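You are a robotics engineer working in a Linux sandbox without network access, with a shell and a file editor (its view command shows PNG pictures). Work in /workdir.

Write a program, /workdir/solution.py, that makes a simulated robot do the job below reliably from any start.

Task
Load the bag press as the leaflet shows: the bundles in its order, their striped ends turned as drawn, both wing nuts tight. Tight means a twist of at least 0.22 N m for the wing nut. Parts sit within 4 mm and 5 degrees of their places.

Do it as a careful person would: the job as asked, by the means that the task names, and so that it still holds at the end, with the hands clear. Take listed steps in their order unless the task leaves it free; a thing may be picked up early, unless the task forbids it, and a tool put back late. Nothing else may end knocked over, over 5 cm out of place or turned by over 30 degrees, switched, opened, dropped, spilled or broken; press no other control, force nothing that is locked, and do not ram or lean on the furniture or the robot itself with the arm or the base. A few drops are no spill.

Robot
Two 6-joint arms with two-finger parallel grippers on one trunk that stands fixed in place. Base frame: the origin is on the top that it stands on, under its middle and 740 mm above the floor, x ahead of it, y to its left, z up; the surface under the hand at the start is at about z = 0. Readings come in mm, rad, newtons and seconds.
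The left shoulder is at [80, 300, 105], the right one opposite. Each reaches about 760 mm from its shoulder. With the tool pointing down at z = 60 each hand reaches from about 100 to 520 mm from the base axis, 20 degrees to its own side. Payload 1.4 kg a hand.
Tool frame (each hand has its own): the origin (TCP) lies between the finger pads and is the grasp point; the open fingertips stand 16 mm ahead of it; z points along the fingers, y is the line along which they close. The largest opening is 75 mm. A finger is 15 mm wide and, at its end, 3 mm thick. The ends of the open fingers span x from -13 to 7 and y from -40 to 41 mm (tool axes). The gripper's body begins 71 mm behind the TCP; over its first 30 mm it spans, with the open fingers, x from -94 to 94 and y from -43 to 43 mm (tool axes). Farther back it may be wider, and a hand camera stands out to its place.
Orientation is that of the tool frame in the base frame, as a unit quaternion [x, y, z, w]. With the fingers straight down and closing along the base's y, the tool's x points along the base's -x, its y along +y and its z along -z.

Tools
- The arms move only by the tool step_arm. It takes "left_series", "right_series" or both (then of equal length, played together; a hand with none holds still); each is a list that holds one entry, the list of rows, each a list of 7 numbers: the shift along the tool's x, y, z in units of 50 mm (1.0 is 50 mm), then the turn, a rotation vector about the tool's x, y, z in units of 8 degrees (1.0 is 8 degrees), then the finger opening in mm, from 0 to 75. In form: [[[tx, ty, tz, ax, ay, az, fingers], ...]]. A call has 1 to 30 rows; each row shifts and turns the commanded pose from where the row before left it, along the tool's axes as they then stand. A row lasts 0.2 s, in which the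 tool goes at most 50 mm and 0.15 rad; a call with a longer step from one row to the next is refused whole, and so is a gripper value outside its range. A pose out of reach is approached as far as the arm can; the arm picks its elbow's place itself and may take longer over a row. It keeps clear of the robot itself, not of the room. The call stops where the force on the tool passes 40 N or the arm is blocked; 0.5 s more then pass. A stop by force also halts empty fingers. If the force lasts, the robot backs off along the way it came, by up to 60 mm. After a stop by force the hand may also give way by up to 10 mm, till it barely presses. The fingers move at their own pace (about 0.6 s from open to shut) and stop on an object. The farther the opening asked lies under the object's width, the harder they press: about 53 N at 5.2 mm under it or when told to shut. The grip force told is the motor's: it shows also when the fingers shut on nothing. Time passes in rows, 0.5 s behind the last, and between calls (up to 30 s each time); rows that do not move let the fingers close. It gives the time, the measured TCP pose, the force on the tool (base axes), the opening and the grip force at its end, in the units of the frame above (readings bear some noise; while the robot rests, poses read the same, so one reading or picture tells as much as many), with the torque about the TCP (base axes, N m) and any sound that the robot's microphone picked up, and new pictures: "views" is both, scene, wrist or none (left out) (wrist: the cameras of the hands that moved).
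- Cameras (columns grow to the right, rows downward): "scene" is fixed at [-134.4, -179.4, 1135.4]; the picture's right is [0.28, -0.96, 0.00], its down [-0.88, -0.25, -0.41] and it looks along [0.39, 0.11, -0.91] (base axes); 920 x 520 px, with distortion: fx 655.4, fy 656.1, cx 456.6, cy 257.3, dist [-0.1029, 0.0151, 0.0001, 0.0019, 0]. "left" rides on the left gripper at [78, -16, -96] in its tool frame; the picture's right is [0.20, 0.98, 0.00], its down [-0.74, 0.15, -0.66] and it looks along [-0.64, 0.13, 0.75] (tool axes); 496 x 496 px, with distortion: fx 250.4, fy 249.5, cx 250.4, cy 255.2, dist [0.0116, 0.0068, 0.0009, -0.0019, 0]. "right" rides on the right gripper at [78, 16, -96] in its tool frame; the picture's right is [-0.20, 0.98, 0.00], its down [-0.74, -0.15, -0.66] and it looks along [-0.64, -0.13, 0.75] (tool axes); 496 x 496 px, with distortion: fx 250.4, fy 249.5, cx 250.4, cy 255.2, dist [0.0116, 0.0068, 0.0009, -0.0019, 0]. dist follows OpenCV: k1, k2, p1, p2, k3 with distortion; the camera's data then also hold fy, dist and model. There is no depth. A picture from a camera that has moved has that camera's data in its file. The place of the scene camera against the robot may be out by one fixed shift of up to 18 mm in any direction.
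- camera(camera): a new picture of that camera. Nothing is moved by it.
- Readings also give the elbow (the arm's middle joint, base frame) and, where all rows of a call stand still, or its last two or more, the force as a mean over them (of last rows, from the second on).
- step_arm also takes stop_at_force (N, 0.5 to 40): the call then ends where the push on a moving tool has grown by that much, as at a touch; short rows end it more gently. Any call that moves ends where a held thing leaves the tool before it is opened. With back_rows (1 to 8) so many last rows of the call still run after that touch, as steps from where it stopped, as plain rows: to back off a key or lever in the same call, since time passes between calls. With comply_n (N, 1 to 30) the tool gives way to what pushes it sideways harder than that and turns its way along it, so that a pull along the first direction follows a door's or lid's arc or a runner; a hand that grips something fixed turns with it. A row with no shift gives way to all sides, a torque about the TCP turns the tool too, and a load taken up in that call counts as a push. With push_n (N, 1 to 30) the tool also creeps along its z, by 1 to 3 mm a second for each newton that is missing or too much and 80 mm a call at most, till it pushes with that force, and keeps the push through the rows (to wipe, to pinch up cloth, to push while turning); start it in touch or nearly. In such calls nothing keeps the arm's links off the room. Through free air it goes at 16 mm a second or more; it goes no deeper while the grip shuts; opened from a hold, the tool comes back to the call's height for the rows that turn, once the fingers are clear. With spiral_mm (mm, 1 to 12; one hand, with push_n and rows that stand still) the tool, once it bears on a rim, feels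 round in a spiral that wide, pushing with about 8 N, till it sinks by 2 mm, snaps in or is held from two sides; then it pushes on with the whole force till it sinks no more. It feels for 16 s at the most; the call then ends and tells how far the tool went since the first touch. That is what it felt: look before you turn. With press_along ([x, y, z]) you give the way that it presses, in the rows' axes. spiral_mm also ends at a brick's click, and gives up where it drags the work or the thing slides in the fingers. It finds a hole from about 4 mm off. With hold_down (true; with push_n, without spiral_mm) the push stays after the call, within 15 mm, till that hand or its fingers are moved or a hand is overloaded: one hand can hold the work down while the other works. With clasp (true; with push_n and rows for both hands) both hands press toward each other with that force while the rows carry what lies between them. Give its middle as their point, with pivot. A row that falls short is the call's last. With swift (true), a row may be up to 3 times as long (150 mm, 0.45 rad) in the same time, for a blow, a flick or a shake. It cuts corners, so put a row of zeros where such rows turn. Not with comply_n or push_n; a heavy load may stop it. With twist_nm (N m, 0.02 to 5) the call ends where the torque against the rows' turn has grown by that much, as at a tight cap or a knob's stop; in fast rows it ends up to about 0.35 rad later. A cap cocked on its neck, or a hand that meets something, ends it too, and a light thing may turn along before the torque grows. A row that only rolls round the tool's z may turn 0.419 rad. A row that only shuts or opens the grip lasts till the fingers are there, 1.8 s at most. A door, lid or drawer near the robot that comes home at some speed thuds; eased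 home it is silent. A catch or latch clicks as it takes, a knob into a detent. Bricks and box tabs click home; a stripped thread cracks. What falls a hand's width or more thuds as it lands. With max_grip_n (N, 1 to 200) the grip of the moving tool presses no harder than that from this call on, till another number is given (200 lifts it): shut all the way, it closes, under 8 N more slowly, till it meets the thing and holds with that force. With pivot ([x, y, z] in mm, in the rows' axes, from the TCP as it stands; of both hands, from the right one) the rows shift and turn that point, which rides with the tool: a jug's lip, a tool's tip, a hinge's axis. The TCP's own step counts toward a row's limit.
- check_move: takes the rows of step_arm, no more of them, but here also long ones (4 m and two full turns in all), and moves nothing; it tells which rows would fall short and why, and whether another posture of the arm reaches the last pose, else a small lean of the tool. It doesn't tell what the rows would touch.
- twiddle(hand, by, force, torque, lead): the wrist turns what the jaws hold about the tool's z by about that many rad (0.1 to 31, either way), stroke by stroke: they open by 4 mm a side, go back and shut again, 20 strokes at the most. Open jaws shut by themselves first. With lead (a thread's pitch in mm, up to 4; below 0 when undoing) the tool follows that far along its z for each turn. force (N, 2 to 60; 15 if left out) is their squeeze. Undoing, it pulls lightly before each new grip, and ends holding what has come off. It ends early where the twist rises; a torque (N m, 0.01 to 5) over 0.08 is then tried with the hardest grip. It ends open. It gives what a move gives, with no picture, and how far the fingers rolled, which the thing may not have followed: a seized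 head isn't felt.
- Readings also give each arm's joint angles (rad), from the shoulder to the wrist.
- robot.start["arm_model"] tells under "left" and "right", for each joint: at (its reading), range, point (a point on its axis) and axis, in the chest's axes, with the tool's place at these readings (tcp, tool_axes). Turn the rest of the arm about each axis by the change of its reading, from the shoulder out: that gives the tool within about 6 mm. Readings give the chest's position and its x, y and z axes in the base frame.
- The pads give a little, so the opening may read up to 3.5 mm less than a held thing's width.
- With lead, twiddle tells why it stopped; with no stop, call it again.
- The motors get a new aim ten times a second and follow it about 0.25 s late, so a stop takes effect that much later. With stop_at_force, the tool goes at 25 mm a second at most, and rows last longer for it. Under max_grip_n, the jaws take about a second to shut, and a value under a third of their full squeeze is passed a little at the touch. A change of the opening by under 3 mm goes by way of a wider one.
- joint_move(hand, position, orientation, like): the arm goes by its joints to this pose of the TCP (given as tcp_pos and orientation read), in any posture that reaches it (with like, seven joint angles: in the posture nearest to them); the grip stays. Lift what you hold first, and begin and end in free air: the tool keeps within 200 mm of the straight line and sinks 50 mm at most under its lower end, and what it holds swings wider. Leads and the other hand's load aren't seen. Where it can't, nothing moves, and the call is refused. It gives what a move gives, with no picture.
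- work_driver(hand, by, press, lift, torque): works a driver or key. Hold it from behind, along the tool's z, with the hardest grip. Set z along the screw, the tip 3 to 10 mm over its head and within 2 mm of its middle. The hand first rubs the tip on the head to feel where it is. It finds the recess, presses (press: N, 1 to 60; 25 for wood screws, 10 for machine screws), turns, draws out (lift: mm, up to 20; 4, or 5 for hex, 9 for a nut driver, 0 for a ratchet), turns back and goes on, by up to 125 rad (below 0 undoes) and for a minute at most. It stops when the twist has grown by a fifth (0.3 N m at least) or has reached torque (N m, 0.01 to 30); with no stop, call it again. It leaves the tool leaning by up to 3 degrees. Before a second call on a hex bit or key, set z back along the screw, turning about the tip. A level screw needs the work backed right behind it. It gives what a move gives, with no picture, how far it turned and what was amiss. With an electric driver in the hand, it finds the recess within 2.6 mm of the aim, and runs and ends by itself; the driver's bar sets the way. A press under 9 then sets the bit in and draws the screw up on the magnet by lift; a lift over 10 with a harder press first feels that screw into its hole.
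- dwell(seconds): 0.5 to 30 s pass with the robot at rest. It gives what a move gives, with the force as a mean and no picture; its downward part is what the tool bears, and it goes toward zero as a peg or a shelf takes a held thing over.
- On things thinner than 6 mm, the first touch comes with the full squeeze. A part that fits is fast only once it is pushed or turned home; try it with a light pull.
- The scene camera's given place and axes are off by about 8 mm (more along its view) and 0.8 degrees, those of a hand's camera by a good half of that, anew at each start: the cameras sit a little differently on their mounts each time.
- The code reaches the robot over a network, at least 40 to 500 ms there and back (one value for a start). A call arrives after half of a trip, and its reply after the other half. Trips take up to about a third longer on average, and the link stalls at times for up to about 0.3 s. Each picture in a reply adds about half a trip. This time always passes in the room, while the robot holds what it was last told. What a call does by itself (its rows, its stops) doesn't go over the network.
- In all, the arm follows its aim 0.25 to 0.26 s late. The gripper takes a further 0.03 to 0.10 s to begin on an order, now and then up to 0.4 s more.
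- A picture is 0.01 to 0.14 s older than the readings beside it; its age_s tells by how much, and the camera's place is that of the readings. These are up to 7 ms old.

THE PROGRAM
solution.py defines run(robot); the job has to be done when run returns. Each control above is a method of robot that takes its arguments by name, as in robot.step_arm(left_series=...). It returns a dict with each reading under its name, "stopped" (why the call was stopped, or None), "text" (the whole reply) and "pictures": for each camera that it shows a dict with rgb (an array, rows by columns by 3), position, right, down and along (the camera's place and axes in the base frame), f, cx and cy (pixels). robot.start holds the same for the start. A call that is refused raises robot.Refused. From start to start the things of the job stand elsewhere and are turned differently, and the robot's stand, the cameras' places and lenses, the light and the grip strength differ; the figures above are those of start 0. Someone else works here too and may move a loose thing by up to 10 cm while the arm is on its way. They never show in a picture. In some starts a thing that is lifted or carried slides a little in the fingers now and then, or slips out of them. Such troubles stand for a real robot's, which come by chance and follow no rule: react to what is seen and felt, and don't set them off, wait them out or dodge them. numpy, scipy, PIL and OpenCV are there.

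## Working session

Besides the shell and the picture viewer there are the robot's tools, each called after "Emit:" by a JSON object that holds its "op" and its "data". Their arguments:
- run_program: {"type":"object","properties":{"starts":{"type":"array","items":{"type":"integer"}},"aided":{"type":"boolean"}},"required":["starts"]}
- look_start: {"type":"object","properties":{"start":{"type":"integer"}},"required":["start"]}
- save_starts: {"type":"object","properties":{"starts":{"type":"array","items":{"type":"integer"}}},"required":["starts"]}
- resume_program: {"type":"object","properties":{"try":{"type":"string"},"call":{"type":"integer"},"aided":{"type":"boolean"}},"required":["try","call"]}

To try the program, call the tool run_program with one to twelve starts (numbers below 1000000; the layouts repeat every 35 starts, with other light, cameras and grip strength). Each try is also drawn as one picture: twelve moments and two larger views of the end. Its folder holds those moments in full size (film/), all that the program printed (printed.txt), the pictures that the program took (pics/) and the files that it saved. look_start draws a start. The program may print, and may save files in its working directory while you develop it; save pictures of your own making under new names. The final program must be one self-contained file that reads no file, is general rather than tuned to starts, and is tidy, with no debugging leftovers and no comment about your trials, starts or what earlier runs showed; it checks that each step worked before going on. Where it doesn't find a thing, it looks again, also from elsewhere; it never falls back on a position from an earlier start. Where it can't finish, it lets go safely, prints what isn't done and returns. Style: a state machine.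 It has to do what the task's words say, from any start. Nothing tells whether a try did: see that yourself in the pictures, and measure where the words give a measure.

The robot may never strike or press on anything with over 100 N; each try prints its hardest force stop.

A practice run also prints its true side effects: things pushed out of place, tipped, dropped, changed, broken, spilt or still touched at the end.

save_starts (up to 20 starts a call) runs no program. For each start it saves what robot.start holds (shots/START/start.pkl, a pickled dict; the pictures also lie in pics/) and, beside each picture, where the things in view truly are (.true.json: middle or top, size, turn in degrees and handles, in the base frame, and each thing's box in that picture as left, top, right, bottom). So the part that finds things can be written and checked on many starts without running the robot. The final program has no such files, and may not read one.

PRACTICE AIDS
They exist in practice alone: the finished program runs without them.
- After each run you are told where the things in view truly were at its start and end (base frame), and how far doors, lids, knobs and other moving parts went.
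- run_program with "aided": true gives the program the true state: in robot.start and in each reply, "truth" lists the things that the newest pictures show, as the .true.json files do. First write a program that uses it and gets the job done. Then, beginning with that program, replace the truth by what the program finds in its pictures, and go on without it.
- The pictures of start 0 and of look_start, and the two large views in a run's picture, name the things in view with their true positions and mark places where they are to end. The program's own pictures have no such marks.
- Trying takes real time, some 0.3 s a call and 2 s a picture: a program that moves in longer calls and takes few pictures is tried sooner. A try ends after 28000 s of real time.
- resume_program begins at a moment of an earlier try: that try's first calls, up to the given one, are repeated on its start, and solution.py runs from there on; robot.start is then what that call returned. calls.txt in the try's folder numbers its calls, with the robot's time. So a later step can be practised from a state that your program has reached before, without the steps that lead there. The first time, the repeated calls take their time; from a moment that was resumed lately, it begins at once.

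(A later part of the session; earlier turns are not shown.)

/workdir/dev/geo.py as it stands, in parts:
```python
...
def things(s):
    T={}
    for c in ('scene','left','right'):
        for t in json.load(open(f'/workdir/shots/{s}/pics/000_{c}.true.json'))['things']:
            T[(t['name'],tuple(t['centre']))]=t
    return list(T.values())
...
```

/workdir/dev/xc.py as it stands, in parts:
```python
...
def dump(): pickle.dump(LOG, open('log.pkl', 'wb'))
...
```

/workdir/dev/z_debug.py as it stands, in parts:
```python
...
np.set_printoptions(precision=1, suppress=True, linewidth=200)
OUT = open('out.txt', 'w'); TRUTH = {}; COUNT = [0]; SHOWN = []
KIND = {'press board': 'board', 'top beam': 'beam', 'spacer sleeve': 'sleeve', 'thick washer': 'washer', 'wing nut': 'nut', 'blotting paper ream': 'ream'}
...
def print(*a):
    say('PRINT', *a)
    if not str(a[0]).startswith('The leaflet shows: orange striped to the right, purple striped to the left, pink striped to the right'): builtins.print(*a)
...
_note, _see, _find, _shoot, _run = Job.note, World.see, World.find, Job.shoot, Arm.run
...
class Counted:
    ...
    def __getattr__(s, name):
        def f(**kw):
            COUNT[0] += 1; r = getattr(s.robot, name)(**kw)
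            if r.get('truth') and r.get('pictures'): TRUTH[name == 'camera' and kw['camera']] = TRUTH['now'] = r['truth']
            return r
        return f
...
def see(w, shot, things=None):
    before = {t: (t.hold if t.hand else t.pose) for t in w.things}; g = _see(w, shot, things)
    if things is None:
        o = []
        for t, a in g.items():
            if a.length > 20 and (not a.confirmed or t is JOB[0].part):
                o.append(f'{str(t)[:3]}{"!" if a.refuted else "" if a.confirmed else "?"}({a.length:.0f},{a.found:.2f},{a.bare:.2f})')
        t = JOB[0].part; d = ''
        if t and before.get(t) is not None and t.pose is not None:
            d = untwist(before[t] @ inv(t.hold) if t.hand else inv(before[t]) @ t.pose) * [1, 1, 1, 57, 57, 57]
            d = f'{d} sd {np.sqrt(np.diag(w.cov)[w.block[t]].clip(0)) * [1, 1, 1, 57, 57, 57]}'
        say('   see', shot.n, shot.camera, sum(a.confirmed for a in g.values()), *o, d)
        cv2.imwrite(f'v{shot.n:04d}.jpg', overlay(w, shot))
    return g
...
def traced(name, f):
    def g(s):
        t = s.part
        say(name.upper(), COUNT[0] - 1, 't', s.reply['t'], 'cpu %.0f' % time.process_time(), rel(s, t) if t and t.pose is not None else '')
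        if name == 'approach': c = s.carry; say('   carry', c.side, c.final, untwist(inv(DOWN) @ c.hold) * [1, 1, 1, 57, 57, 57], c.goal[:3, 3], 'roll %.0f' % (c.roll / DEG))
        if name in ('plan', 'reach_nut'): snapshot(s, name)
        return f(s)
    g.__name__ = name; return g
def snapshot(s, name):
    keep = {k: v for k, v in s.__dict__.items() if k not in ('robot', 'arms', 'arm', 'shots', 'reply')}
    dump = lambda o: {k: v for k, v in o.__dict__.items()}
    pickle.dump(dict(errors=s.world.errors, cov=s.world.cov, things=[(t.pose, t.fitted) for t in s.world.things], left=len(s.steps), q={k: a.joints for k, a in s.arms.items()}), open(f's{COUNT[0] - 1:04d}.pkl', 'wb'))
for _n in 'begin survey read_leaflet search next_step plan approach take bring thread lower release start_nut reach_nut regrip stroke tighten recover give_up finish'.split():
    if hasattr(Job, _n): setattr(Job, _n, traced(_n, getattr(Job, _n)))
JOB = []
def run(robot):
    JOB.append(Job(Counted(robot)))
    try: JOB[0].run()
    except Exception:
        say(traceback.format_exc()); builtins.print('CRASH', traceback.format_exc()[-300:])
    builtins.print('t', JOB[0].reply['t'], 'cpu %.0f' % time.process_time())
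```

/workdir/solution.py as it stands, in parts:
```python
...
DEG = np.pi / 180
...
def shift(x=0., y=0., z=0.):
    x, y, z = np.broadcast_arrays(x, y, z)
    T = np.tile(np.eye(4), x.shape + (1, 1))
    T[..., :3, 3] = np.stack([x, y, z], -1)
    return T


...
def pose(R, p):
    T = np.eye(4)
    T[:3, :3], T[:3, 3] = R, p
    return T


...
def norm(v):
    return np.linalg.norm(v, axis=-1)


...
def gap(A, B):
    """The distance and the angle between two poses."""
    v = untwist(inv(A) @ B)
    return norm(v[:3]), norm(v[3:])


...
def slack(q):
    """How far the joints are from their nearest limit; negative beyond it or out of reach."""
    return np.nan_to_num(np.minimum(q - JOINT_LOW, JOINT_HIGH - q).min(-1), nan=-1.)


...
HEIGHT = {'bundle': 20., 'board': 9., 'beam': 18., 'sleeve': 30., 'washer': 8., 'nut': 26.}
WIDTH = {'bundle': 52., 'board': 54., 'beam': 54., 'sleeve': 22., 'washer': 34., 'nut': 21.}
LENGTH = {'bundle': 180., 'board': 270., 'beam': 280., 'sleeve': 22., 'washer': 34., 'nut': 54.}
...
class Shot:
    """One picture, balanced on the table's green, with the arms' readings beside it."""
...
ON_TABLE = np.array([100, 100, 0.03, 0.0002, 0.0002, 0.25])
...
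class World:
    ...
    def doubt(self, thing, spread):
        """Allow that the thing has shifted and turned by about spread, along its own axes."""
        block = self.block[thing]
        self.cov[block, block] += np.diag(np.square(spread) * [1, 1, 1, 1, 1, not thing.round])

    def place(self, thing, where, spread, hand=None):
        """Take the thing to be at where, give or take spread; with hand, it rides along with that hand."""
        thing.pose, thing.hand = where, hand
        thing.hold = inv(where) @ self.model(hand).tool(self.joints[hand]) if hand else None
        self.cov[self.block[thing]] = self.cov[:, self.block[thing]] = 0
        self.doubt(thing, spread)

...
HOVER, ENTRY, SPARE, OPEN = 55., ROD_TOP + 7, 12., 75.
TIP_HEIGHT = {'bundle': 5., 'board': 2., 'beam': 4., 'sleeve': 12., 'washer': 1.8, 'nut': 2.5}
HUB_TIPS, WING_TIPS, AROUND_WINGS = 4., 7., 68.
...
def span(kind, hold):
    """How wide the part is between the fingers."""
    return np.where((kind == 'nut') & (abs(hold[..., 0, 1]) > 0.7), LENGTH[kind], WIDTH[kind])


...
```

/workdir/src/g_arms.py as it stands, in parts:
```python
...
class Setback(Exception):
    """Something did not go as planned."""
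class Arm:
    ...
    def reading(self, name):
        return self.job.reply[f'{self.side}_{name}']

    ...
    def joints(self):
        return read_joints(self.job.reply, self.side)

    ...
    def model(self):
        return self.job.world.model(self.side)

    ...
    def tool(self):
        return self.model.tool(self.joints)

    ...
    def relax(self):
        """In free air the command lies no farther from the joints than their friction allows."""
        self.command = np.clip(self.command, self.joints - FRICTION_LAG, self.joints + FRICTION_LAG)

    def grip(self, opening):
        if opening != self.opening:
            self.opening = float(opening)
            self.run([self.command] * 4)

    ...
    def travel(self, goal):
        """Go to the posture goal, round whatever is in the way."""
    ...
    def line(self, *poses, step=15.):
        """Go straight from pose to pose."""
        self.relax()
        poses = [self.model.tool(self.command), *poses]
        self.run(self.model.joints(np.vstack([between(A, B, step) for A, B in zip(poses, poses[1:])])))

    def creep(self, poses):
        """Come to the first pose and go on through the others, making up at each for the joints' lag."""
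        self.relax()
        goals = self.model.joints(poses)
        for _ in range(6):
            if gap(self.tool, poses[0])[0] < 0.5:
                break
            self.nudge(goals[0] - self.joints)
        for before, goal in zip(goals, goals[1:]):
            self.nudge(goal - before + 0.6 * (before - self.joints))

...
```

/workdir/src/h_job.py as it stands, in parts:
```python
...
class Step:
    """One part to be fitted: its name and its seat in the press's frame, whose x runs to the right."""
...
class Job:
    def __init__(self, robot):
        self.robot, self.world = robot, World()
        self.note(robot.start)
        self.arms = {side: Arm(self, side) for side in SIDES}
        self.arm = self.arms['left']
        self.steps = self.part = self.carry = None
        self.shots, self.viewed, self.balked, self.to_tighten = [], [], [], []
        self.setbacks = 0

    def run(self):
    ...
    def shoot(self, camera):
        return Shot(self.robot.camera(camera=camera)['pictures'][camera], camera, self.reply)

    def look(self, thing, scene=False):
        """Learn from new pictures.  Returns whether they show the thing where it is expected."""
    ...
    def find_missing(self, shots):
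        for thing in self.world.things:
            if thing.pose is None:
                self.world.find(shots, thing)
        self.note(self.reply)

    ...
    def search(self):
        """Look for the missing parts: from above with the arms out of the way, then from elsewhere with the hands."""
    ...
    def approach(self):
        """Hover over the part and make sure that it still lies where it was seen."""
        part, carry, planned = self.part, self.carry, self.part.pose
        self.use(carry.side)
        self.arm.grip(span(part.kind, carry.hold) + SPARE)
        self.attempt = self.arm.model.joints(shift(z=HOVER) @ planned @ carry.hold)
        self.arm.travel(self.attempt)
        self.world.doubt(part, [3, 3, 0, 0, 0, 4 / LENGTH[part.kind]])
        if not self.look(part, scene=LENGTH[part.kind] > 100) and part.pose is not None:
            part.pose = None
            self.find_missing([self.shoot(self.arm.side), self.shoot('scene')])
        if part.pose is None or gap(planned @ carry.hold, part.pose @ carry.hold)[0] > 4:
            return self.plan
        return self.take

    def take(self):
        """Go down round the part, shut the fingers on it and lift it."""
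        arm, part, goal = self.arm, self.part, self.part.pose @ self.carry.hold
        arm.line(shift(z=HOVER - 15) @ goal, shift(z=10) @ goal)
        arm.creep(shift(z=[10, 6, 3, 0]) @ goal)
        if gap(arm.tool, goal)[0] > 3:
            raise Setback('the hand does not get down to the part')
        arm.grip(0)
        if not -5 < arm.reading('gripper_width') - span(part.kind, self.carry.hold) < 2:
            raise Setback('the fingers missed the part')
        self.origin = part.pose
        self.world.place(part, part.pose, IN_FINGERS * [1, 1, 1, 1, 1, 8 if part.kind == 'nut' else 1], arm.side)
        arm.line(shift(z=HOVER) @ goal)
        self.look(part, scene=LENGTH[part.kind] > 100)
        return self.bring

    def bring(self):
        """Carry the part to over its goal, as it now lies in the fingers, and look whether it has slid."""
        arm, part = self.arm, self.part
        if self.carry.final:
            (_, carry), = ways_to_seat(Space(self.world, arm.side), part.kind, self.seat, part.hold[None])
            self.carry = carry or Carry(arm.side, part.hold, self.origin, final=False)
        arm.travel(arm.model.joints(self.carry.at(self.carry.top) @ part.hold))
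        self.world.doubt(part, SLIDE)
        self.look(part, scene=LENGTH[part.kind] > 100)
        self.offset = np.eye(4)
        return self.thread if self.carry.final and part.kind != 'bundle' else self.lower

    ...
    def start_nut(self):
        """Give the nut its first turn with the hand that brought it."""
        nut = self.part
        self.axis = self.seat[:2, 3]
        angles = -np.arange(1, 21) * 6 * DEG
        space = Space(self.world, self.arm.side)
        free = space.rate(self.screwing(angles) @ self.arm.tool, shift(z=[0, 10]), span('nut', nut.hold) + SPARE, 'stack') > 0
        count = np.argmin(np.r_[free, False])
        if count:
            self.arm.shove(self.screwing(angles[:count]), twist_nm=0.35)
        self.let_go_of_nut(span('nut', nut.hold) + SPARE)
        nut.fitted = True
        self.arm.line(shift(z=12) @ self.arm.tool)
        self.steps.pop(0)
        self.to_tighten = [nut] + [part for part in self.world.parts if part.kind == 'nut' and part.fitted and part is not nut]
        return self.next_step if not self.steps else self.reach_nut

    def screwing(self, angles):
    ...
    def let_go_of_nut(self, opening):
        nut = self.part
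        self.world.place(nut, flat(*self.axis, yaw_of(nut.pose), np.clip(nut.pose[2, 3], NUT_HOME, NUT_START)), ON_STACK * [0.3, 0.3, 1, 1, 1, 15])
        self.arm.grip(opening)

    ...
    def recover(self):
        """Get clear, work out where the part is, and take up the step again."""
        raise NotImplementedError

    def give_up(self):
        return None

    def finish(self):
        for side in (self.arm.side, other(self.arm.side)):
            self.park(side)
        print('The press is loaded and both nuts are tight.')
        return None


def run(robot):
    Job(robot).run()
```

```bash
cd /workdir; tail -60 runs/028_start0/out.txt | cut -c1-190 | head -48
```

```text
     . 284 r 4 at [ 279.2 -489.4   53. ] lag [-0.4  1.2 -1.9] F [ 0.   0.1 -3.9] Mz -0.01 w 53.5 
   see 285 right 2 bea(497,0.98,0.00) [ 0.7 -1.   0.2 -0.1 -0.1 -0.1] sd [0.3 0.3 0.3 0.5 0.1 0.3]
   see 286 scene 12 pur?(62,0.46,0.00) bea(112,0.97,0.00) [-0.   0.1  0.  -0.   0.  -0. ] sd [0.3 0.3 0.3 0.5 0.1 0.3]
BRING 286 t 366.5 cpu 22 beam [ 278.8 -489.    53.4] rel [487.2 -34.2  53.4  -0.2  -0.2 -71.5] true [298.0, -486.0, 62.0] -162.0 0 52.0
     . 287 r 17 at [314.7  -1.2 182. ] lag [-1.6  1.3 -0.9] F [-4.  -3.4 -5.5] Mz 0.02 w 53.5 
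   see 288 right 4 bea(455,1.00,0.00) rea?(208,0.11,0.00) [ 0.1 -0.1  0.2 -0.2 -0.1 -0.1] sd [0.3 0.3 0.3 0.5 0.1 0.3]
   see 289 scene 9 pur?(59,0.43,0.00) boa?(131,0.43,0.00) bea(104,0.90,0.00) lea?(588,0.38,0.00) rea?(601,0.49,0.00) [-0.  0.  0. -0.  0. -0.] sd [0.3 0.3 0.3 0.5 0.1 0.3]
THREAD 289 t 371.0 cpu 22 beam [315.3   0.1 182.2] rel [ -2.2  -1.8 182.2  -0.6   0.1   0.3] true [328.0, 2.0, 192.0] -89.0 1 182.0
     . 290 r 1 at [313.9  -2.1 179.7] lag [-2.8  0.2 -3.1] F [3.8 4.5 2.2] Mz 0.0 w 53.5 
     . 291 r 2 at [316.6  -2.3 183.5] lag [-3.3  0.1 -2.7] F [4.  4.9 1.5] Mz 0.03 w 53.5 
     . 292 r 2 at [316.3  -3.5 183.1] lag [-4.  -1.1 -2.5] F [4.1 3.9 1.1] Mz 0.01 w 53.5 
     . 293 r 2 at [317.4  -3.9 182.9] lag [-3.8 -2.8 -2.5] F [-2.3 -1.1 -5.4] Mz 0.0 w 53.5 
     . 294 r 2 at [317.   -2.2 183.9] lag [-4.1 -2.8 -1.6] F [-3.9 -3.7 -6.4] Mz 0.0 w 53.5 
     . 295 r 2 at [316.9  -1.9 183.4] lag [-4.3 -2.4 -1.1] F [-3.6 -3.6 -5.4] Mz 0.01 w 53.5 
     . 296 r 2 at [317.3  -2.3 183.4] lag [-4.1 -2.4 -0.7] F [ 1.1  1.1 -0.7] Mz 0.04 w 53.5 
     . 297 r 3 at [317.4  -2.  180.7] lag [-3.9 -2.  -0.1] F [0.7 1.  0.8] Mz -0.05 w 53.5 
     . 298 r 3 at [317.8  -2.  176.3] lag [-3.  -1.8 -2.6] F [-3.3 -1.2 -4.5] Mz -0.06 w 53.5 
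     . 299 r 2 at [317.6  -2.3 176.7] lag [-2.7 -1.9 -2. ] F [3.4 3.6 0.6] Mz -0.03 w 53.5 
     . 300 r 5 at [317.6  -2.  170.2] lag [-2.6 -1.5 -1.8] F [4.  3.4 1.4] Mz 0.0 w 53.5 
   see 301 right 4 bea(455,0.98,0.00) rea?(181,0.22,0.00) [-0.  -0.   0.  -0.2 -0.   0. ] sd [0.3 0.3 0.3 0.4 0.1 0.3]
   see 302 scene 10 pur?(59,0.43,0.00) boa?(131,0.41,0.00) bea(99,0.90,0.00) lea?(607,0.38,0.00) [-0.  0.  0. -0.  0. -0.] sd [0.3 0.3 0.3 0.4 0.1 0.3]
LOWER 302 t 382.7 cpu 22 beam [317.6  -1.7 169.5] rel [ -0.4   0.4 169.5  -0.5  -0.1   0.2] true [331.0, 1.0, 179.0] -90.0 1 169.0
     . 303 r 6 at [315.3  -2.6 113.8] lag [-1.5  0.2 -2.4] F [ 4.5  3.4 -0.1] Mz -0.05 w 53.5 
     . 304 r 5 at [314.7  -2.9 108.3] lag [-2.   0.  -1.1] F [3.3 2.5 0.4] Mz -0.06 w 53.5 
RELEASE 304 t 386.4 cpu 22 beam [314.7  -2.9 108.3] rel [  0.8  -2.4 108.3  -0.3  -0.4   0.2] true [331.0, 1.0, 179.0] -90.0 1 169.0
     . 305 r 4 at [314.2 -25.  129.1] lag [-1.5 -0.  -1.3] F [2.6 2.8 1.5] Mz -0.02 w 65.5 
     . 306 r 4 at [314.8 -23.3 203.9] lag [-1.1  1.2 -0.1] F [-4.5 -4.5 -4. ] Mz 0.01 w 65.5 
   see 307 right 6 bea(518,0.67,0.00) rea?(162,0.18,0.00) [ 0.4  1.3 -0.1 -0.  -0.1 -0.1] sd [0.8 0.3 0.3 0.2 0.2 0.1]
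   see 308 scene 9 pur?(59,0.43,0.00) boa?(131,0.43,0.00) bea(152,0.85,0.00) lea?(588,0.37,0.00) rea?(601,0.50,0.00) [-0.7  0.1  0.  -0.  -0.   0. ] sd [0.6 0.3 0.3 0.2 0.1 0.1]
NEXT_STEP 308 t 389.3 cpu 23 beam [316.1  -2.6 107.9] rel [  0.5  -0.9 107.9  -0.   -0.1   0.1] true [329.0, 0.0, 117.0] -90.0 0 108.0
PLAN 308 t 389.3 cpu 23 
APPROACH 308 t 389.3 cpu 23 sleeve [400.8 214.4  -0. ] rel [-217.3   82.     0.     0.    -0.   153.2] true [412.0, 217.0, 15.0] -18.0 0 0.0
   carry left True [ -0.9   2.5 -29.3  15.3 -10.7 108.6] [318.  112.8 126. ] roll -0
     . 309 r 21 at [ 159.1 -506.5  270.7] lag [-0.6  0.5 -1.2] F [ 0.1  0.4 -3.4] Mz 0.09 w 65.5 
     . 310 l 4 at [169.4 513.4 270.7] lag [ 0.6 -0.4  0.4] F [-0.5 -2.3 -2.6] Mz -0.06 w 34.0 
     . 311 l 16 at [401.  215.9  87.1] lag [ 1.9 -0.4  2.8] F [-0.2  0.8  2.3] Mz 0.01 w 34.0 
   see 312 left 6 lea?(292,0.31,0.00) sle(148,0.89,0.00) [ 0.  -0.2 -0.  -0.  -0.   0. ] sd [0.4 0.3 0.  0.  0.  0. ]
TAKE 312 t 400.0 cpu 23 sleeve [401.  214.3  -0. ] rel [-217.2   82.2    0.     0.    -0.   153.2] true [412.0, 217.0, 15.0] -18.0 0 0.0
     . 313 l 5 at [400.8 214.2  41.5] lag [ 1.5 -2.3  2.3] F [0.5 0.4 1.3] Mz -0.01 w 34.0 
     . 314 l 2 at [399.  216.8  38. ] lag [ 1.6 -0.8  1. ] F [ 0.  -0.5  1.9] Mz 0.07 w 34.0 
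     . 315 l 2 at [399.5 216.3  38.7] lag [ 1.8 -0.8  0.4] F [-1.4  0.4 -0.6] Mz 0.04 w 34.0 
     . 316 l 2 at [399.6 216.3  39.1] lag [ 2.3 -0.8  0.3] F [-5.5  0.2 -1.8] Mz -0.02 w 34.0 
     . 317 l 3 at [398.2 216.6  36.4] lag [ 1.1 -0.5  1.4] F [-0.5  0.   1.5] Mz 0.02 w 34.0 
     . 318 l 2 at [399.1 216.6  33. ] lag [ 1.5 -0.3  1.7] F [-0.7  0.2  1. ] Mz 0.02 w 34.0 
     . 319 l 2 at [399.9 216.1  29.2] lag [ 2.2 -0.6  1.4] F [0.1 0.2 2.2] Mz 0.01 w 34.0 
     . 320 l 4 at [400.  217.   29.3] lag [2.3 0.2 1.5] F [-1.  -0.2  0.8] Mz 0.04 w 0.0 
PRINT Setback in take: the fingers missed the part
RECOVER 320 t 409.2 cpu 23 sleeve [401.  214.3  -0. ] rel [-217.2   82.2    0.     0.    -0.   153.2] true [412.0, 217.0, 15.0] -18.0 0 0.0
```

```bash
cd /workdir; cat dev/build.py; head -5 runs/028_start0/calls.txt; sed -n '308,322p' runs/028_start0/calls.txt | cut -c1-150; python - <<'E'
import cv2, numpy as np
ims=[cv2.imread(f'/workdir/runs/028_start0/v{n:04d}.jpg') for n in (19,22,24,26,29,312)]
cv2.imwrite('/workdir/tmp/a.png', np.vstack([np.hstack(ims[:3]),np.hstack(ims[3:])]))
E
```

```text
import sys,re
out=[]
for f in sys.argv[2:]:
    out.append(''.join(l for l in open(f) if not re.match(r'from [a-z]_\w+ import',l)))
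open(sys.argv[1],'w').write(''.join(out))
1 3.9 s step_arm
2 7.6 s step_arm
3 7.8 s camera
4 12.8 s step_arm
5 12.8 s camera
308 389.4 s camera
309 394.7 s step_arm
310 396.2 s step_arm
311 400.0 s step_arm
312 400.0 s camera
313 401.7 s step_arm
314 402.7 s step_arm
315 403.6 s step_arm
316 404.6 s step_arm
317 405.7 s step_arm
318 406.7 s step_arm
319 407.6 s step_arm
320 409.2 s step_arm
```

View /workdir/tmp/a.png

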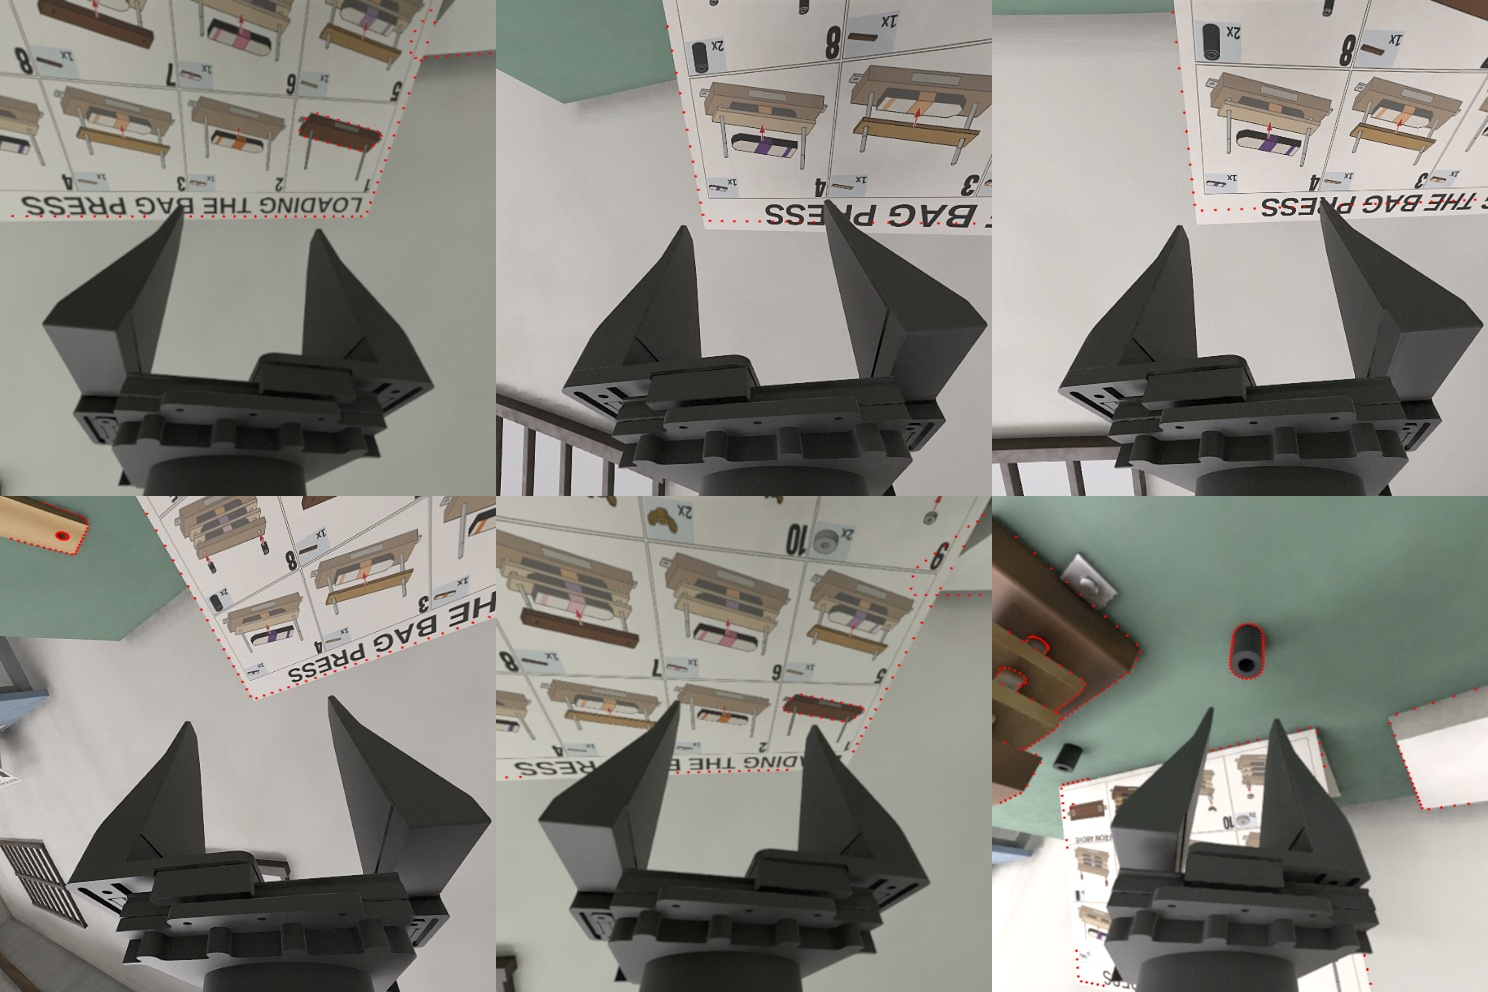

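```bash
cd /workdir; ls runs/028_start0/pics | head -8; ls runs/028_start0/pics | wc -l; du -sh runs/028_start0 runs; df -h . | tail -1; cat runs/028_start0/pics/$(ls runs/028_start0/pics | grep json | sed -n 5p) | head -c 700; cat dev/vt.py | head -60
```

```text
000_left.json
000_left.png
000_right.json
000_right.png
000_scene.json
000_scene.png
004_scene.json
004_scene.png
192
55M	runs/028_start0
819M	runs
/dev/vda        252G  2.6G   79G   4% /
{"position": [173.1, 146.5, 315.1], "right": [-0.4054, 0.8454, -0.3479], "down": [0.3512, 0.4954, 0.7945], "along": [0.844, 0.1999, -0.4977], "f": 250.4, "cx": 250.4, "cy": 255.2, "fy": 249.5, "dist": [0.0116, 0.0068, 0.0009, -0.0019, 0], "model": "radial", "age_s": 0.024}import sys; sys.path[:0]=['/workdir/src','/workdir/dev']
from e_world import *
import pickle,time,json,geo
np.set_printoptions(precision=2,suppress=True,linewidth=200)
KIND={'press board':'board','top beam':'beam','spacer sleeve':'sleeve','thick washer':'washer','wing nut':'nut','blotting paper ream':'ream'}
def name(t): return KIND.get(t['name'],t['name'])
def true_pose(t):
    P=flat(*t['centre'][:2],t['yaw']*DEG,t['foot_top_z'][0])
    return P@spin(2,np.pi/2)@shift(-96) if t['name']=='leaflet' else P
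def nearest(th,truth,T=None):
    T=th.pose if T is None else T
    c=[true_pose(t) for t in truth if name(t)==str(th)]
    if not c: return None
    P=min(c,key=lambda P:norm(P[:3,3]-T[:3,3])); per={'bundle':2*np.pi,'leaflet':2*np.pi,'sleeve':1e-9,'washer':1e-9}.get(th.kind,np.pi)
    return np.r_[T[:3,3]-P[:3,3],np.degrees(wrap(yaw_of(T)-yaw_of(P),per))]
PAL={1<<k:c for k,c in enumerate([(0,90,0),(220,220,220),(30,30,30),(100,200,230),(30,70,130),(0,120,255),(200,0,130),(200,130,255),(0,255,255)])}
def labels(shot):
    lut=np.zeros((1024,3),np.uint8)
    for k,c in PAL.items(): lut[k]=c
    return lut[shot.tones]
def overlay(w,shot,sc=1,things=None):
    im=cv2.resize((255*(np.clip(shot.rgb[...,::-1],0,255)/255)**.8).astype(np.uint8),None,fx=sc,fy=sc,interpolation=cv2.INTER_CUBIC)
    th=[t for t in things or w.things if t.pose is not None]
    if th:
        z=np.zeros(len(w.cov)); o,p,a,t=w.outlines(shot,th,z); uv=shot.project(apply(w.in_view(shot,th,z)[o],p[:,None])[:,0])
        for u in uv: cv2.circle(im,tuple((((u+.5)*sc-.5)*8).round().astype(int).tolist()),5,(0,0,255),-1,cv2.LINE_AA,3)
    return im
def sheet(ims,n,out='/workdir/tmp/a.png'):
    h=max(i.shape[0] for i in ims); w=max(i.shape[1] for i in ims); ims=[cv2.copyMakeBorder(i,0,h-i.shape[0],0,w-i.shape[1],0) for i in ims]
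    while len(ims)%n: ims.append(ims[0]*0)
    cv2.imwrite(out,np.vstack([np.hstack(ims[i:i+n]) for i in range(0,len(ims),n)]))

PRESS={k:c for c,ks in {(330,0):(0,2,7,12,14,15,21,22,26,30,31,32,34),(330,50):(1,3,16),(330,100):(8,11,20,25),(330,150):(28,),(330,200):(23,),(330,-100):(9,17,27),(330,-200):(13,33),(330,-300):(18,),(280,-50):(5,24),(280,0):(19,),(280,50):(10,),(280,100):(29,),(230,0):(4,),(400,80):(6,)}.items() for k in ks}
def truth(s): return geo.things(s if s<40 else s%35)+[dict(name='press',centre=[*PRESS[s%35],15],yaw=47 if s%35==6 else 90,foot_top_z=[0,30])]
```

```bash
cd /workdir; ls runs/028_start0/pics | grep png | sed -n '4,12p' | tr '\n' ' '; ls runs/028_start0/pics | tail -2; python - <<'E'
p='src/h_job.py'; s=open(p).read()
def rep(a,b):
    global s
    assert s.count(a)==1,(s.count(a),a)
    s=s.replace(a,b)
rep("""        self.steps = self.part = self.carry = None
        self.shots, self.viewed, self.balked, self.to_tighten = [], [], [], []
        self.setbacks = 0
""","""        self.steps = self.part = self.carry = self.origin = self.last_seen = self.attempt = self.offset = None
        self.axis = self.tilt = self.yaw = self.yaw_start = self.yaw_end = None
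        self.shots, self.viewed, self.balked, self.to_tighten = [], [], [], []
        self.setbacks = self.trips = self.strokes = 0
""")
rep("""        self.arm.travel(self.attempt)
        self.world.doubt(part, [3, 3, 0, 0, 0, 4 / LENGTH[part.kind]])
        if not self.look(part, scene=LENGTH[part.kind] > 100) and part.pose is not None:
            part.pose = None
            self.find_missing([self.shoot(self.arm.side), self.shoot('scene')])
        if part.pose is None or gap(planned @ carry.hold, part.pose @ carry.hold)[0] > 4:
            return self.plan
        return self.take

    def take(self):
        \"\"\"Go down round the part, shut the fingers on it and lift it.\"\"\"
        arm, part, goal = self.arm, self.part, self.part.pose @ self.carry.hold
        arm.line(shift(z=HOVER - 15) @ goal, shift(z=10) @ goal)
        arm.creep(shift(z=[10, 6, 3, 0]) @ goal)
        if gap(arm.tool, goal)[0] > 3:
            raise Setback('the hand does not get down to the part')
        arm.grip(0)
""","""        self.arm.travel(self.attempt)
        return self.descend if self.all_as_it_was(scene=LENGTH[part.kind] > 100) else self.plan

    def all_as_it_was(self, scene=False):
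        \"\"\"Look whether the part, and what lies about it, is still where the plan had it.\"\"\"
        part = self.part
        before = {thing: thing.pose for thing in self.world.parts
                  if thing.pose is not None and norm(thing.pose[:3, 3] - part.pose[:3, 3]) < 250}
        self.world.doubt(part, [2, 2, 0, 0, 0, 3 / LENGTH[part.kind]])
        if not self.look(part, scene) and part.pose is not None:
            part.pose = None
            self.find_missing([self.shoot(self.arm.side), self.shoot('scene')])
        return all(thing.pose is not None and norm(thing.pose[:3, 3] - was[:3, 3]) < 5 for thing, was in before.items()) and (
            part.round or gap(part.pose, before[part])[1] < 3 * DEG)

    def descend(self):
        \"\"\"Bring the fingertips down to just over the part, then beside it, looking each time.\"\"\"
        arm, part, hold = self.arm, self.part, self.carry.hold
        over = HEIGHT[part.kind] - TIP_HEIGHT[part.kind] + 5
        hover = arm.tool
        arm.line(shift(z=over + 8) @ part.pose @ hold, shift(z=over) @ part.pose @ hold)
        if self.all_as_it_was():
            goal = part.pose @ hold
            arm.creep(shift(z=[over, over / 2, 3, 0]) @ goal)
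            if gap(arm.tool, goal)[0] > 3:
                raise Setback('the hand does not get down to the part')
            if self.all_as_it_was():
                return self.take
        arm.line(shift(z=hover[2, 3] - arm.tool[2, 3]) @ arm.tool)
        return self.plan

    def take(self):
        \"\"\"Shut the fingers on the part and lift it.\"\"\"
        arm, part, goal = self.arm, self.part, self.part.pose @ self.carry.hold
        arm.grip(0)
""")
rep("""        self.to_tighten = [nut] + [part for part in self.world.parts if part.kind == 'nut' and part.fitted and part is not nut]
        return self.next_step if not self.steps else self.reach_nut
""","""        self.to_tighten = [nut] + self.to_tighten + [nut] * len(self.to_tighten)
        return self.next_step
""")
rep("""        \"\"\"Get clear, work out where the part is, and take up the step again.\"\"\"
        raise NotImplementedError

    def give_up(self):
        return None
""","""        \"\"\"Get clear, work out where the part is, and take up the step again.\"\"\"
        arm, part = self.arm, self.part
        if self.steps is None:
            return self.begin
        if not self.steps and part:
            if part.hand:
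                self.let_go_of_nut(AROUND_WINGS)
            arm.rise(25)
            return self.reach_nut
        if arm.load and abs(arm.reading('gripper_width') - span(part.kind, part.hold)) < 6:
            arm.rise(self.carry.top - part.pose[2, 3])
            return self.bring
        if arm.load:
            self.last_seen = part.pose[:3, 3]
            self.world.place(part, part.pose, ON_TABLE)
            part.pose = None
        arm.grip(max(arm.opening, arm.reading('gripper_width') + SPARE if part is None else WIDTH[part.kind] + SPARE))
        arm.rise(HOVER)
        if part and not part.fitted:
            part.pose = None
        return self.search

    def give_up(self):
        print('Not done:', ', '.join([*map(str, self.steps or []), 'tighten the nuts']))
        return None
""")
open(p,'w').write(s)
p='src/g_arms.py'; s=open(p).read()
rep("""    def creep(self, poses):""","""    def rise(self, height):
        \"\"\"Go straight up by height, or as far as the arm can.\"\"\"
        self.relax()
        postures = self.model.joints(shift(z=np.arange(0, max(height, 0) + 5, 10)) @ self.model.tool(self.command))
        self.run(postures[:max(np.argmin(np.r_[slack(postures) > 0, False]), 1)])

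    def creep(self, poses):""")
open(p,'w').write(s)
p='dev/z_debug.py'; s=open(p).read()
rep("""    before = {t: (t.hold if t.hand else t.pose) for t in w.things}; g = _see(w, shot, things)
""","""    if things is None: pickle.dump(dict(world_state(w), camera=shot.camera, sj=shot.joints, so=shot.opening), open(f'w{shot.n:04d}.pkl', 'wb'))
    before = {t: (t.hold if t.hand else t.pose) for t in w.things}; g = _see(w, shot, things)
""")
i=s.index('def snapshot'); j=s.index('for _n in')
s=s[:i]+'''def world_state(w):
    return dict(errors=w.errors.copy(), cov=w.cov.copy(), joints=dict(w.joints), things=[(t.pose, t.hand, t.hold, t.fitted) for t in w.things])
def snapshot(s, name):
    pickle.dump(dict(world_state(s.world), state=name, steps=[(x.name, x.seat) for x in s.steps], tight=[s.world.things.index(t) for t in s.to_tighten], side=s.arm.side,
                     arms={k: (a.command, a.opening) for k, a in s.arms.items()}), open(f's{LAST[0]:04d}.pkl', 'wb'))
def restore(s, d):
    w = s.world; w.errors, w.cov, w.joints = d['errors'], d['cov'], d['joints']
    for t, x in zip(w.things, d['things']): t.pose, t.hand, t.hold, t.fitted = x
    s.steps = [Step(*x) for x in d['steps']]; s.to_tighten = [w.things[k] for k in d['tight']]; s.arm = s.arms[d['side']]
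    for k, a in s.arms.items(): a.command, a.opening = d['arms'][k]
    s.shots = [s.shoot('scene')]; s.begin = s.next_step
'''+s[j:]
rep("if name in ('plan', 'reach_nut'): snapshot(s, name)","if name == 'next_step': snapshot(s, name)")
rep("plan approach take","plan approach descend take")
rep("TRUTH = {}; COUNT = [0]","TRUTH = {}; LAST = [0]; RESUME = None; COUNT = [0]")
rep("""            COUNT[0] += 1; r = getattr(s.robot, name)(**kw)
""","""            COUNT[0] += 1; r = getattr(s.robot, name)(**kw)
            if name != 'camera': LAST[0] = COUNT[0] - 1
""")
rep("""    try: JOB[0].run()
""","""    try:
        if RESUME:
            import base64, zlib
            COUNT[0] = RESUME[0] + 1; restore(JOB[0], pickle.loads(zlib.decompress(base64.b64decode(RESUME[1]))))
        JOB[0].run()
""")
open(p,'w').write(s)
E
cat > dev/mk.sh <<'E'
#!/bin/bash
# mk.sh [final | resume RUN/sNNNN.pkl [extra.py] | extra.py]: build solution.py
cd /workdir
if [ "$1" = final ]; then python dev/build.py solution.py src/[a-h]_*.py
elif [ "$1" = resume ]; then
python - "$2" > tmp/resume.py <<'P'
import sys,base64,zlib,re
print('RESUME = (%d, %r)' % (int(re.search(r's(\d+)\.pkl',sys.argv[1])[1]), base64.b64encode(zlib.compress(open(sys.argv[1],'rb').read())).decode()))
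P
python dev/build.py solution.py src/[a-h]_*.py dev/z_debug.py tmp/resume.py "${@:3}"
else python dev/build.py solution.py src/[a-h]_*.py dev/z_debug.py "$@"; fi
python -m py_compile solution.py && wc -l solution.py
E
cat > dev/replay.py <<'E'
from vt import *
from h_job import *
import glob
def rundir(r): return glob.glob(f'/workdir/runs/{r}*')[0] if not r.startswith('/') else r
def world_of(d):
    w=World(); w.errors,w.cov,w.joints=d['errors'],d['cov'],d['joints']
    for t,x in zip(w.things,d['things']): t.pose,t.hand,t.hold,t.fitted=x
    return w
def load(r,n,off=1):
    r=rundir(r); d=pickle.load(open(f'{r}/w{n:04d}.pkl','rb')); c=d['camera']
    p=json.load(open(f'{r}/pics/{n+off:03d}_{c}.json')); p['rgb']=cv2.imread(f'{r}/pics/{n+off:03d}_{c}.png')[...,::-1]
    import d_pictures; old=d_pictures.read_joints; d_pictures.read_joints=lambda reply,side:d['sj'][side]
    sh=Shot(p,c,{k+'_gripper_width':v for k,v in d['so'].items()}); d_pictures.read_joints=old
    return world_of(d),sh
E
bash dev/mk.sh
```

```text
004_scene.png 006_left.png 009_left.png 012_left.png 016_right.png 019_right.png 021_right.png 025_left.png 029_right.png 333_left.json
333_left.png
1693 solution.py
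```

Emit:
{"op": "run_program", "data": {"starts": [0,1,2,3], "aided": true}}

```text
start 0: the program ran to its end; ended at 1403 s after 954 calls; force stops 0; side effects: none; picture: runs/029_start0/film.png
truly, at the start (base frame, mm): orange bundle middle [385.0, 299.0, 10.0], turned -3.0 degrees; press board middle [247.0, -235.0, 5.0], turned -179.0 degrees; purple bundle middle [289.0, 188.0, 10.0], turned 12.0 degrees; press board middle [413.0, -356.0, 5.0], turned 6.0 degrees; pink bundle middle [268.0, 394.0, 10.0], turned -168.0 degrees; top beam middle [298.0, -488.0, 9.0], turned -162.0 degrees; spacer sleeve middle [421.0, -54.0, 15.0], turned 66.0 degrees; spacer sleeve middle [412.0, 217.0, 15.0], turned -18.0 degrees; thick washer middle [97.0, -145.0, 4.0], turned -83.0 degrees; thick washer middle [175.0, 31.0, 4.0], turned 167.0 degrees; wing nut middle [211.0, 96.0, 13.0], turned -10.0 degrees; wing nut middle [243.0, -143.0, 13.0], turned 100.0 degrees; blotting paper ream middle [650.0, 440.0, 15.0], turned -88.0 degrees; leaflet middle [595.0, -1.0, 133.0], turned -99.0 degrees
truly, at the end (base frame, mm): orange bundle middle [331.0, -1.0, 40.0], turned -89.0 degrees; press board middle [329.0, -1.0, 54.0], turned -90.0 degrees; purple bundle middle [330.0, 0.0, 68.0], turned 90.0 degrees; press board middle [331.0, 1.0, 82.0], turned 90.0 degrees; pink bundle middle [329.0, 0.0, 97.0], turned -90.0 degrees; top beam middle [331.0, 0.0, 116.0], turned -90.0 degrees; spacer sleeve middle [330.0, -115.0, 140.0], turned 83.0 degrees; spacer sleeve middle [331.0, 115.0, 140.0], turned -18.0 degrees; thick washer middle [331.0, 115.0, 159.0], turned -43.0 degrees; thick washer middle [331.0, -115.0, 159.0], turned 118.0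 degrees; wing nut middle [330.0, -115.0, 176.0], turned -16.0 degrees; wing nut middle [330.0, 115.0, 176.0], turned 157.0 degrees
The leaflet shows: orange striped to the right, purple striped to the left, pink striped to the right
Setback in regrip: row 1 steps farther than a row can; nothing moved
The press is loaded and both nuts are tight.
t 1403.1 cpu 54

start 1: the program ran to its end; ended at 715 s after 547 calls; force stops 0; side effects: none; picture: runs/029_start1/film.png
truly, at the start (base frame, mm): orange bundle middle [256.0, 361.0, 10.0], turned -2.0 degrees; press board middle [370.0, -182.0, 5.0], turned -3.0 degrees; purple bundle middle [282.0, 274.0, 10.0], turned -9.0 degrees; press board middle [355.0, -262.0, 5.0], turned 0.0 degrees; pink bundle middle [265.0, 510.0, 10.0], turned 6.0 degrees; top beam middle [352.0, -446.0, 9.0], turned 64.0 degrees; spacer sleeve middle [443.0, -10.0, 15.0], turned 102.0 degrees; spacer sleeve middle [416.0, 119.0, 15.0], turned 103.0 degrees; thick washer middle [242.0, 172.0, 4.0], turned -7.0 degrees; thick washer middle [133.0, 41.0, 4.0], turned -72.0 degrees; wing nut middle [172.0, 151.0, 13.0], turned -136.0 degrees; wing nut middle [196.0, -75.0, 13.0], turned -19.0 degrees; leaflet middle [615.0, 88.0, 133.0], turned -95.0 degrees; blotting paper ream middle [650.0, 490.0, 15.0], turned -88.0 degrees
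truly, at the end (base frame, mm): orange bundle middle [331.0, 50.0, 40.0], turned -89.0 degrees; press board middle [330.0, 50.0, 54.0], turned 90.0 degrees; purple bundle middle [329.0, 49.0, 69.0], turned 90.0 degrees; press board middle [330.0, 51.0, 83.0], turned 89.0 degrees; pink bundle middle [330.0, 49.0, 98.0], turned -90.0 degrees; top beam middle [331.0, 49.0, 117.0], turned 90.0 degrees; spacer sleeve middle [330.0, -65.0, 141.0], turned 64.0 degrees; spacer sleeve middle [331.0, 165.0, 141.0], turned 152.0 degrees; thick washer middle [242.0, 172.0, 4.0], turned -7.0 degrees; thick washer middle [133.0, 41.0, 4.0], turned -72.0 degrees; wing nut middle [172.0, 151.0, 13.0], turned -136.0 degrees; wing nut middle [196.0, -75.0, 13.0], turned -19.0 degrees
Setback in read_leaflet: the arm fell short
Setback in read_leaflet: the arm fell short
The leaflet shows: orange striped to the right, purple striped to the left, pink striped to the right
Setback in plan: the washer does not stay in its place
Setback in plan: the washer does not stay in its place
Setback in plan: the washer does not stay in its place
Setback in plan: the washer does not stay in its place
Setback in plan: the washer does not stay in its place
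Setback in plan: the washer does not stay in its place
Setback in plan: the washer does not stay in its place
Setback in plan: the washer does not stay in its place
Setback in plan: the washer does not stay in its place
Not done: fit the left washer, fit the right washer, fit the left nut, fit the right nut, tighten the nuts
t 715.2 cpu 49

start 2: the program ran to its end; ended at 489 s after 316 calls; force stops 0; side effects: none; picture: runs/029_start2/film.png
truly, at the start (base frame, mm): orange bundle middle [346.0, 320.0, 10.0], turned -11.0 degrees; press board middle [218.0, -192.0, 5.0], turned 173.0 degrees; purple bundle middle [309.0, 216.0, 10.0], turned 4.0 degrees; press board middle [455.0, -294.0, 5.0], turned 7.0 degrees; pink bundle middle [330.0, 470.0, 10.0], turned -12.0 degrees; top beam middle [283.0, -445.0, 9.0], turned 29.0 degrees; spacer sleeve middle [476.0, 231.0, 15.0], turned 154.0 degrees; spacer sleeve middle [386.0, -52.0, 15.0], turned 147.0 degrees; thick washer middle [430.0, 148.0, 4.0], turned 82.0 degrees; thick washer middle [148.0, -74.0, 4.0], turned 29.0 degrees; wing nut middle [472.0, -19.0, 13.0], turned -107.0 degrees; wing nut middle [228.0, 102.0, 13.0], turned -82.0 degrees; blotting paper ream middle [650.0, 440.0, 15.0], turned -88.0 degrees; leaflet middle [616.0, 4.0, 133.0], turned -91.0 degrees
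truly, at the end (base frame, mm): orange bundle middle [330.0, -2.0, 40.0], turned -89.0 degrees; press board middle [329.0, -1.0, 55.0], turned 90.0 degrees; purple bundle middle [330.0, -1.0, 69.0], turned 90.0 degrees; press board middle [455.0, -294.0, 5.0], turned 7.0 degrees; pink bundle middle [330.0, 470.0, 10.0], turned -12.0 degrees; top beam middle [283.0, -445.0, 9.0], turned 29.0 degrees; spacer sleeve middle [476.0, 231.0, 15.0], turned 154.0 degrees; spacer sleeve middle [386.0, -52.0, 15.0], turned 147.0 degrees; thick washer middle [430.0, 148.0, 4.0], turned 82.0 degrees; thick washer middle [148.0, -74.0, 4.0], turned 29.0 degrees; wing nut middle [472.0, -19.0, 13.0], turned -107.0 degrees; wing nut middle [228.0, 102.0, 13.0], turned -82.0 degrees
The leaflet shows: orange striped to the right, purple striped to the left, pink striped to the right
Setback in descend: the hand does not get down to the part
Setback in descend: the hand does not get down to the part
Setback in descend: the hand does not get down to the part
Setback in descend: the hand does not get down to the part
Setback in descend: the hand does not get down to the part
Setback in descend: the hand does not get down to the part
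Setback in descend: the hand does not get down to the part
Setback in plan: the board does not stay in its place
Setback in plan: the board does not stay in its place
Not done: fit the board, fit the pink bundle, fit the beam, fit the left sleeve, fit the right sleeve, fit the left washer, fit the right washer, fit the left nut, fit the right nut, tighten the nuts
t 488.3 cpu 28

start 3: the program ran to its end; ended at 602 s after 453 calls; force stops 0; side effects: none; picture: runs/029_start3/film.png
truly, at the start (base frame, mm): orange bundle middle [415.0, 293.0, 10.0], turned -27.0 degrees; press board middle [311.0, -174.0, 5.0], turned 1.0 degrees; purple bundle middle [223.0, 242.0, 10.0], turned -121.0 degrees; press board middle [407.0, -280.0, 5.0], turned -174.0 degrees; pink bundle middle [413.0, 481.0, 10.0], turned -132.0 degrees; top beam middle [493.0, -422.0, 9.0], turned -11.0 degrees; spacer sleeve middle [387.0, 79.0, 15.0], turned 32.0 degrees; spacer sleeve middle [245.0, 11.0, 15.0], turned -144.0 degrees; thick washer middle [138.0, 46.0, 4.0], turned -40.0 degrees; thick washer middle [208.0, -79.0, 4.0], turned -26.0 degrees; wing nut middle [424.0, 135.0, 13.0], turned 33.0 degrees; wing nut middle [446.0, 53.0, 13.0], turned 31.0 degrees; blotting paper ream middle [650.0, 490.0, 15.0], turned -88.0 degrees; leaflet middle [606.0, -9.0, 133.0], turned -91.0 degrees
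truly, at the end (base frame, mm): orange bundle middle [331.0, 49.0, 40.0], turned -89.0 degrees; press board middle [330.0, 49.0, 54.0], turned 90.0 degrees; purple bundle middle [330.0, 50.0, 69.0], turned 90.0 degrees; press board middle [331.0, 51.0, 83.0], turned -90.0 degrees; pink bundle middle [330.0, 50.0, 98.0], turned -90.0 degrees; top beam middle [330.0, 51.0, 117.0], turned 90.0 degrees; spacer sleeve middle [387.0, 79.0, 15.0], turned 32.0 degrees; spacer sleeve middle [245.0, 11.0, 15.0], turned -144.0 degrees; thick washer middle [138.0, 46.0, 4.0], turned -40.0 degrees; thick washer middle [208.0, -79.0, 4.0], turned -26.0 degrees; wing nut middle [424.0, 135.0, 13.0], turned 33.0 degrees; wing nut middle [446.0, 53.0, 13.0], turned 31.0 degrees
The leaflet shows: orange striped to the right, purple striped to the left, pink striped to the right
Setback in plan: the sleeve does not stay in its place
Setback in plan: the sleeve does not stay in its place
Setback in plan: the sleeve does not stay in its place
Setback in plan: the sleeve does not stay in its place
Setback in plan: the sleeve does not stay in its place
Setback in plan: the sleeve does not stay in its place
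Setback in plan: the sleeve does not stay in its place
Setback in plan: the sleeve does not stay in its place
Setback in plan: the sleeve does not stay in its place
Not done: fit the left sleeve, fit the right sleeve, fit the left washer, fit the right washer, fit the left nut, fit the right nut, tighten the nuts
t 601.4 cpu 49
```

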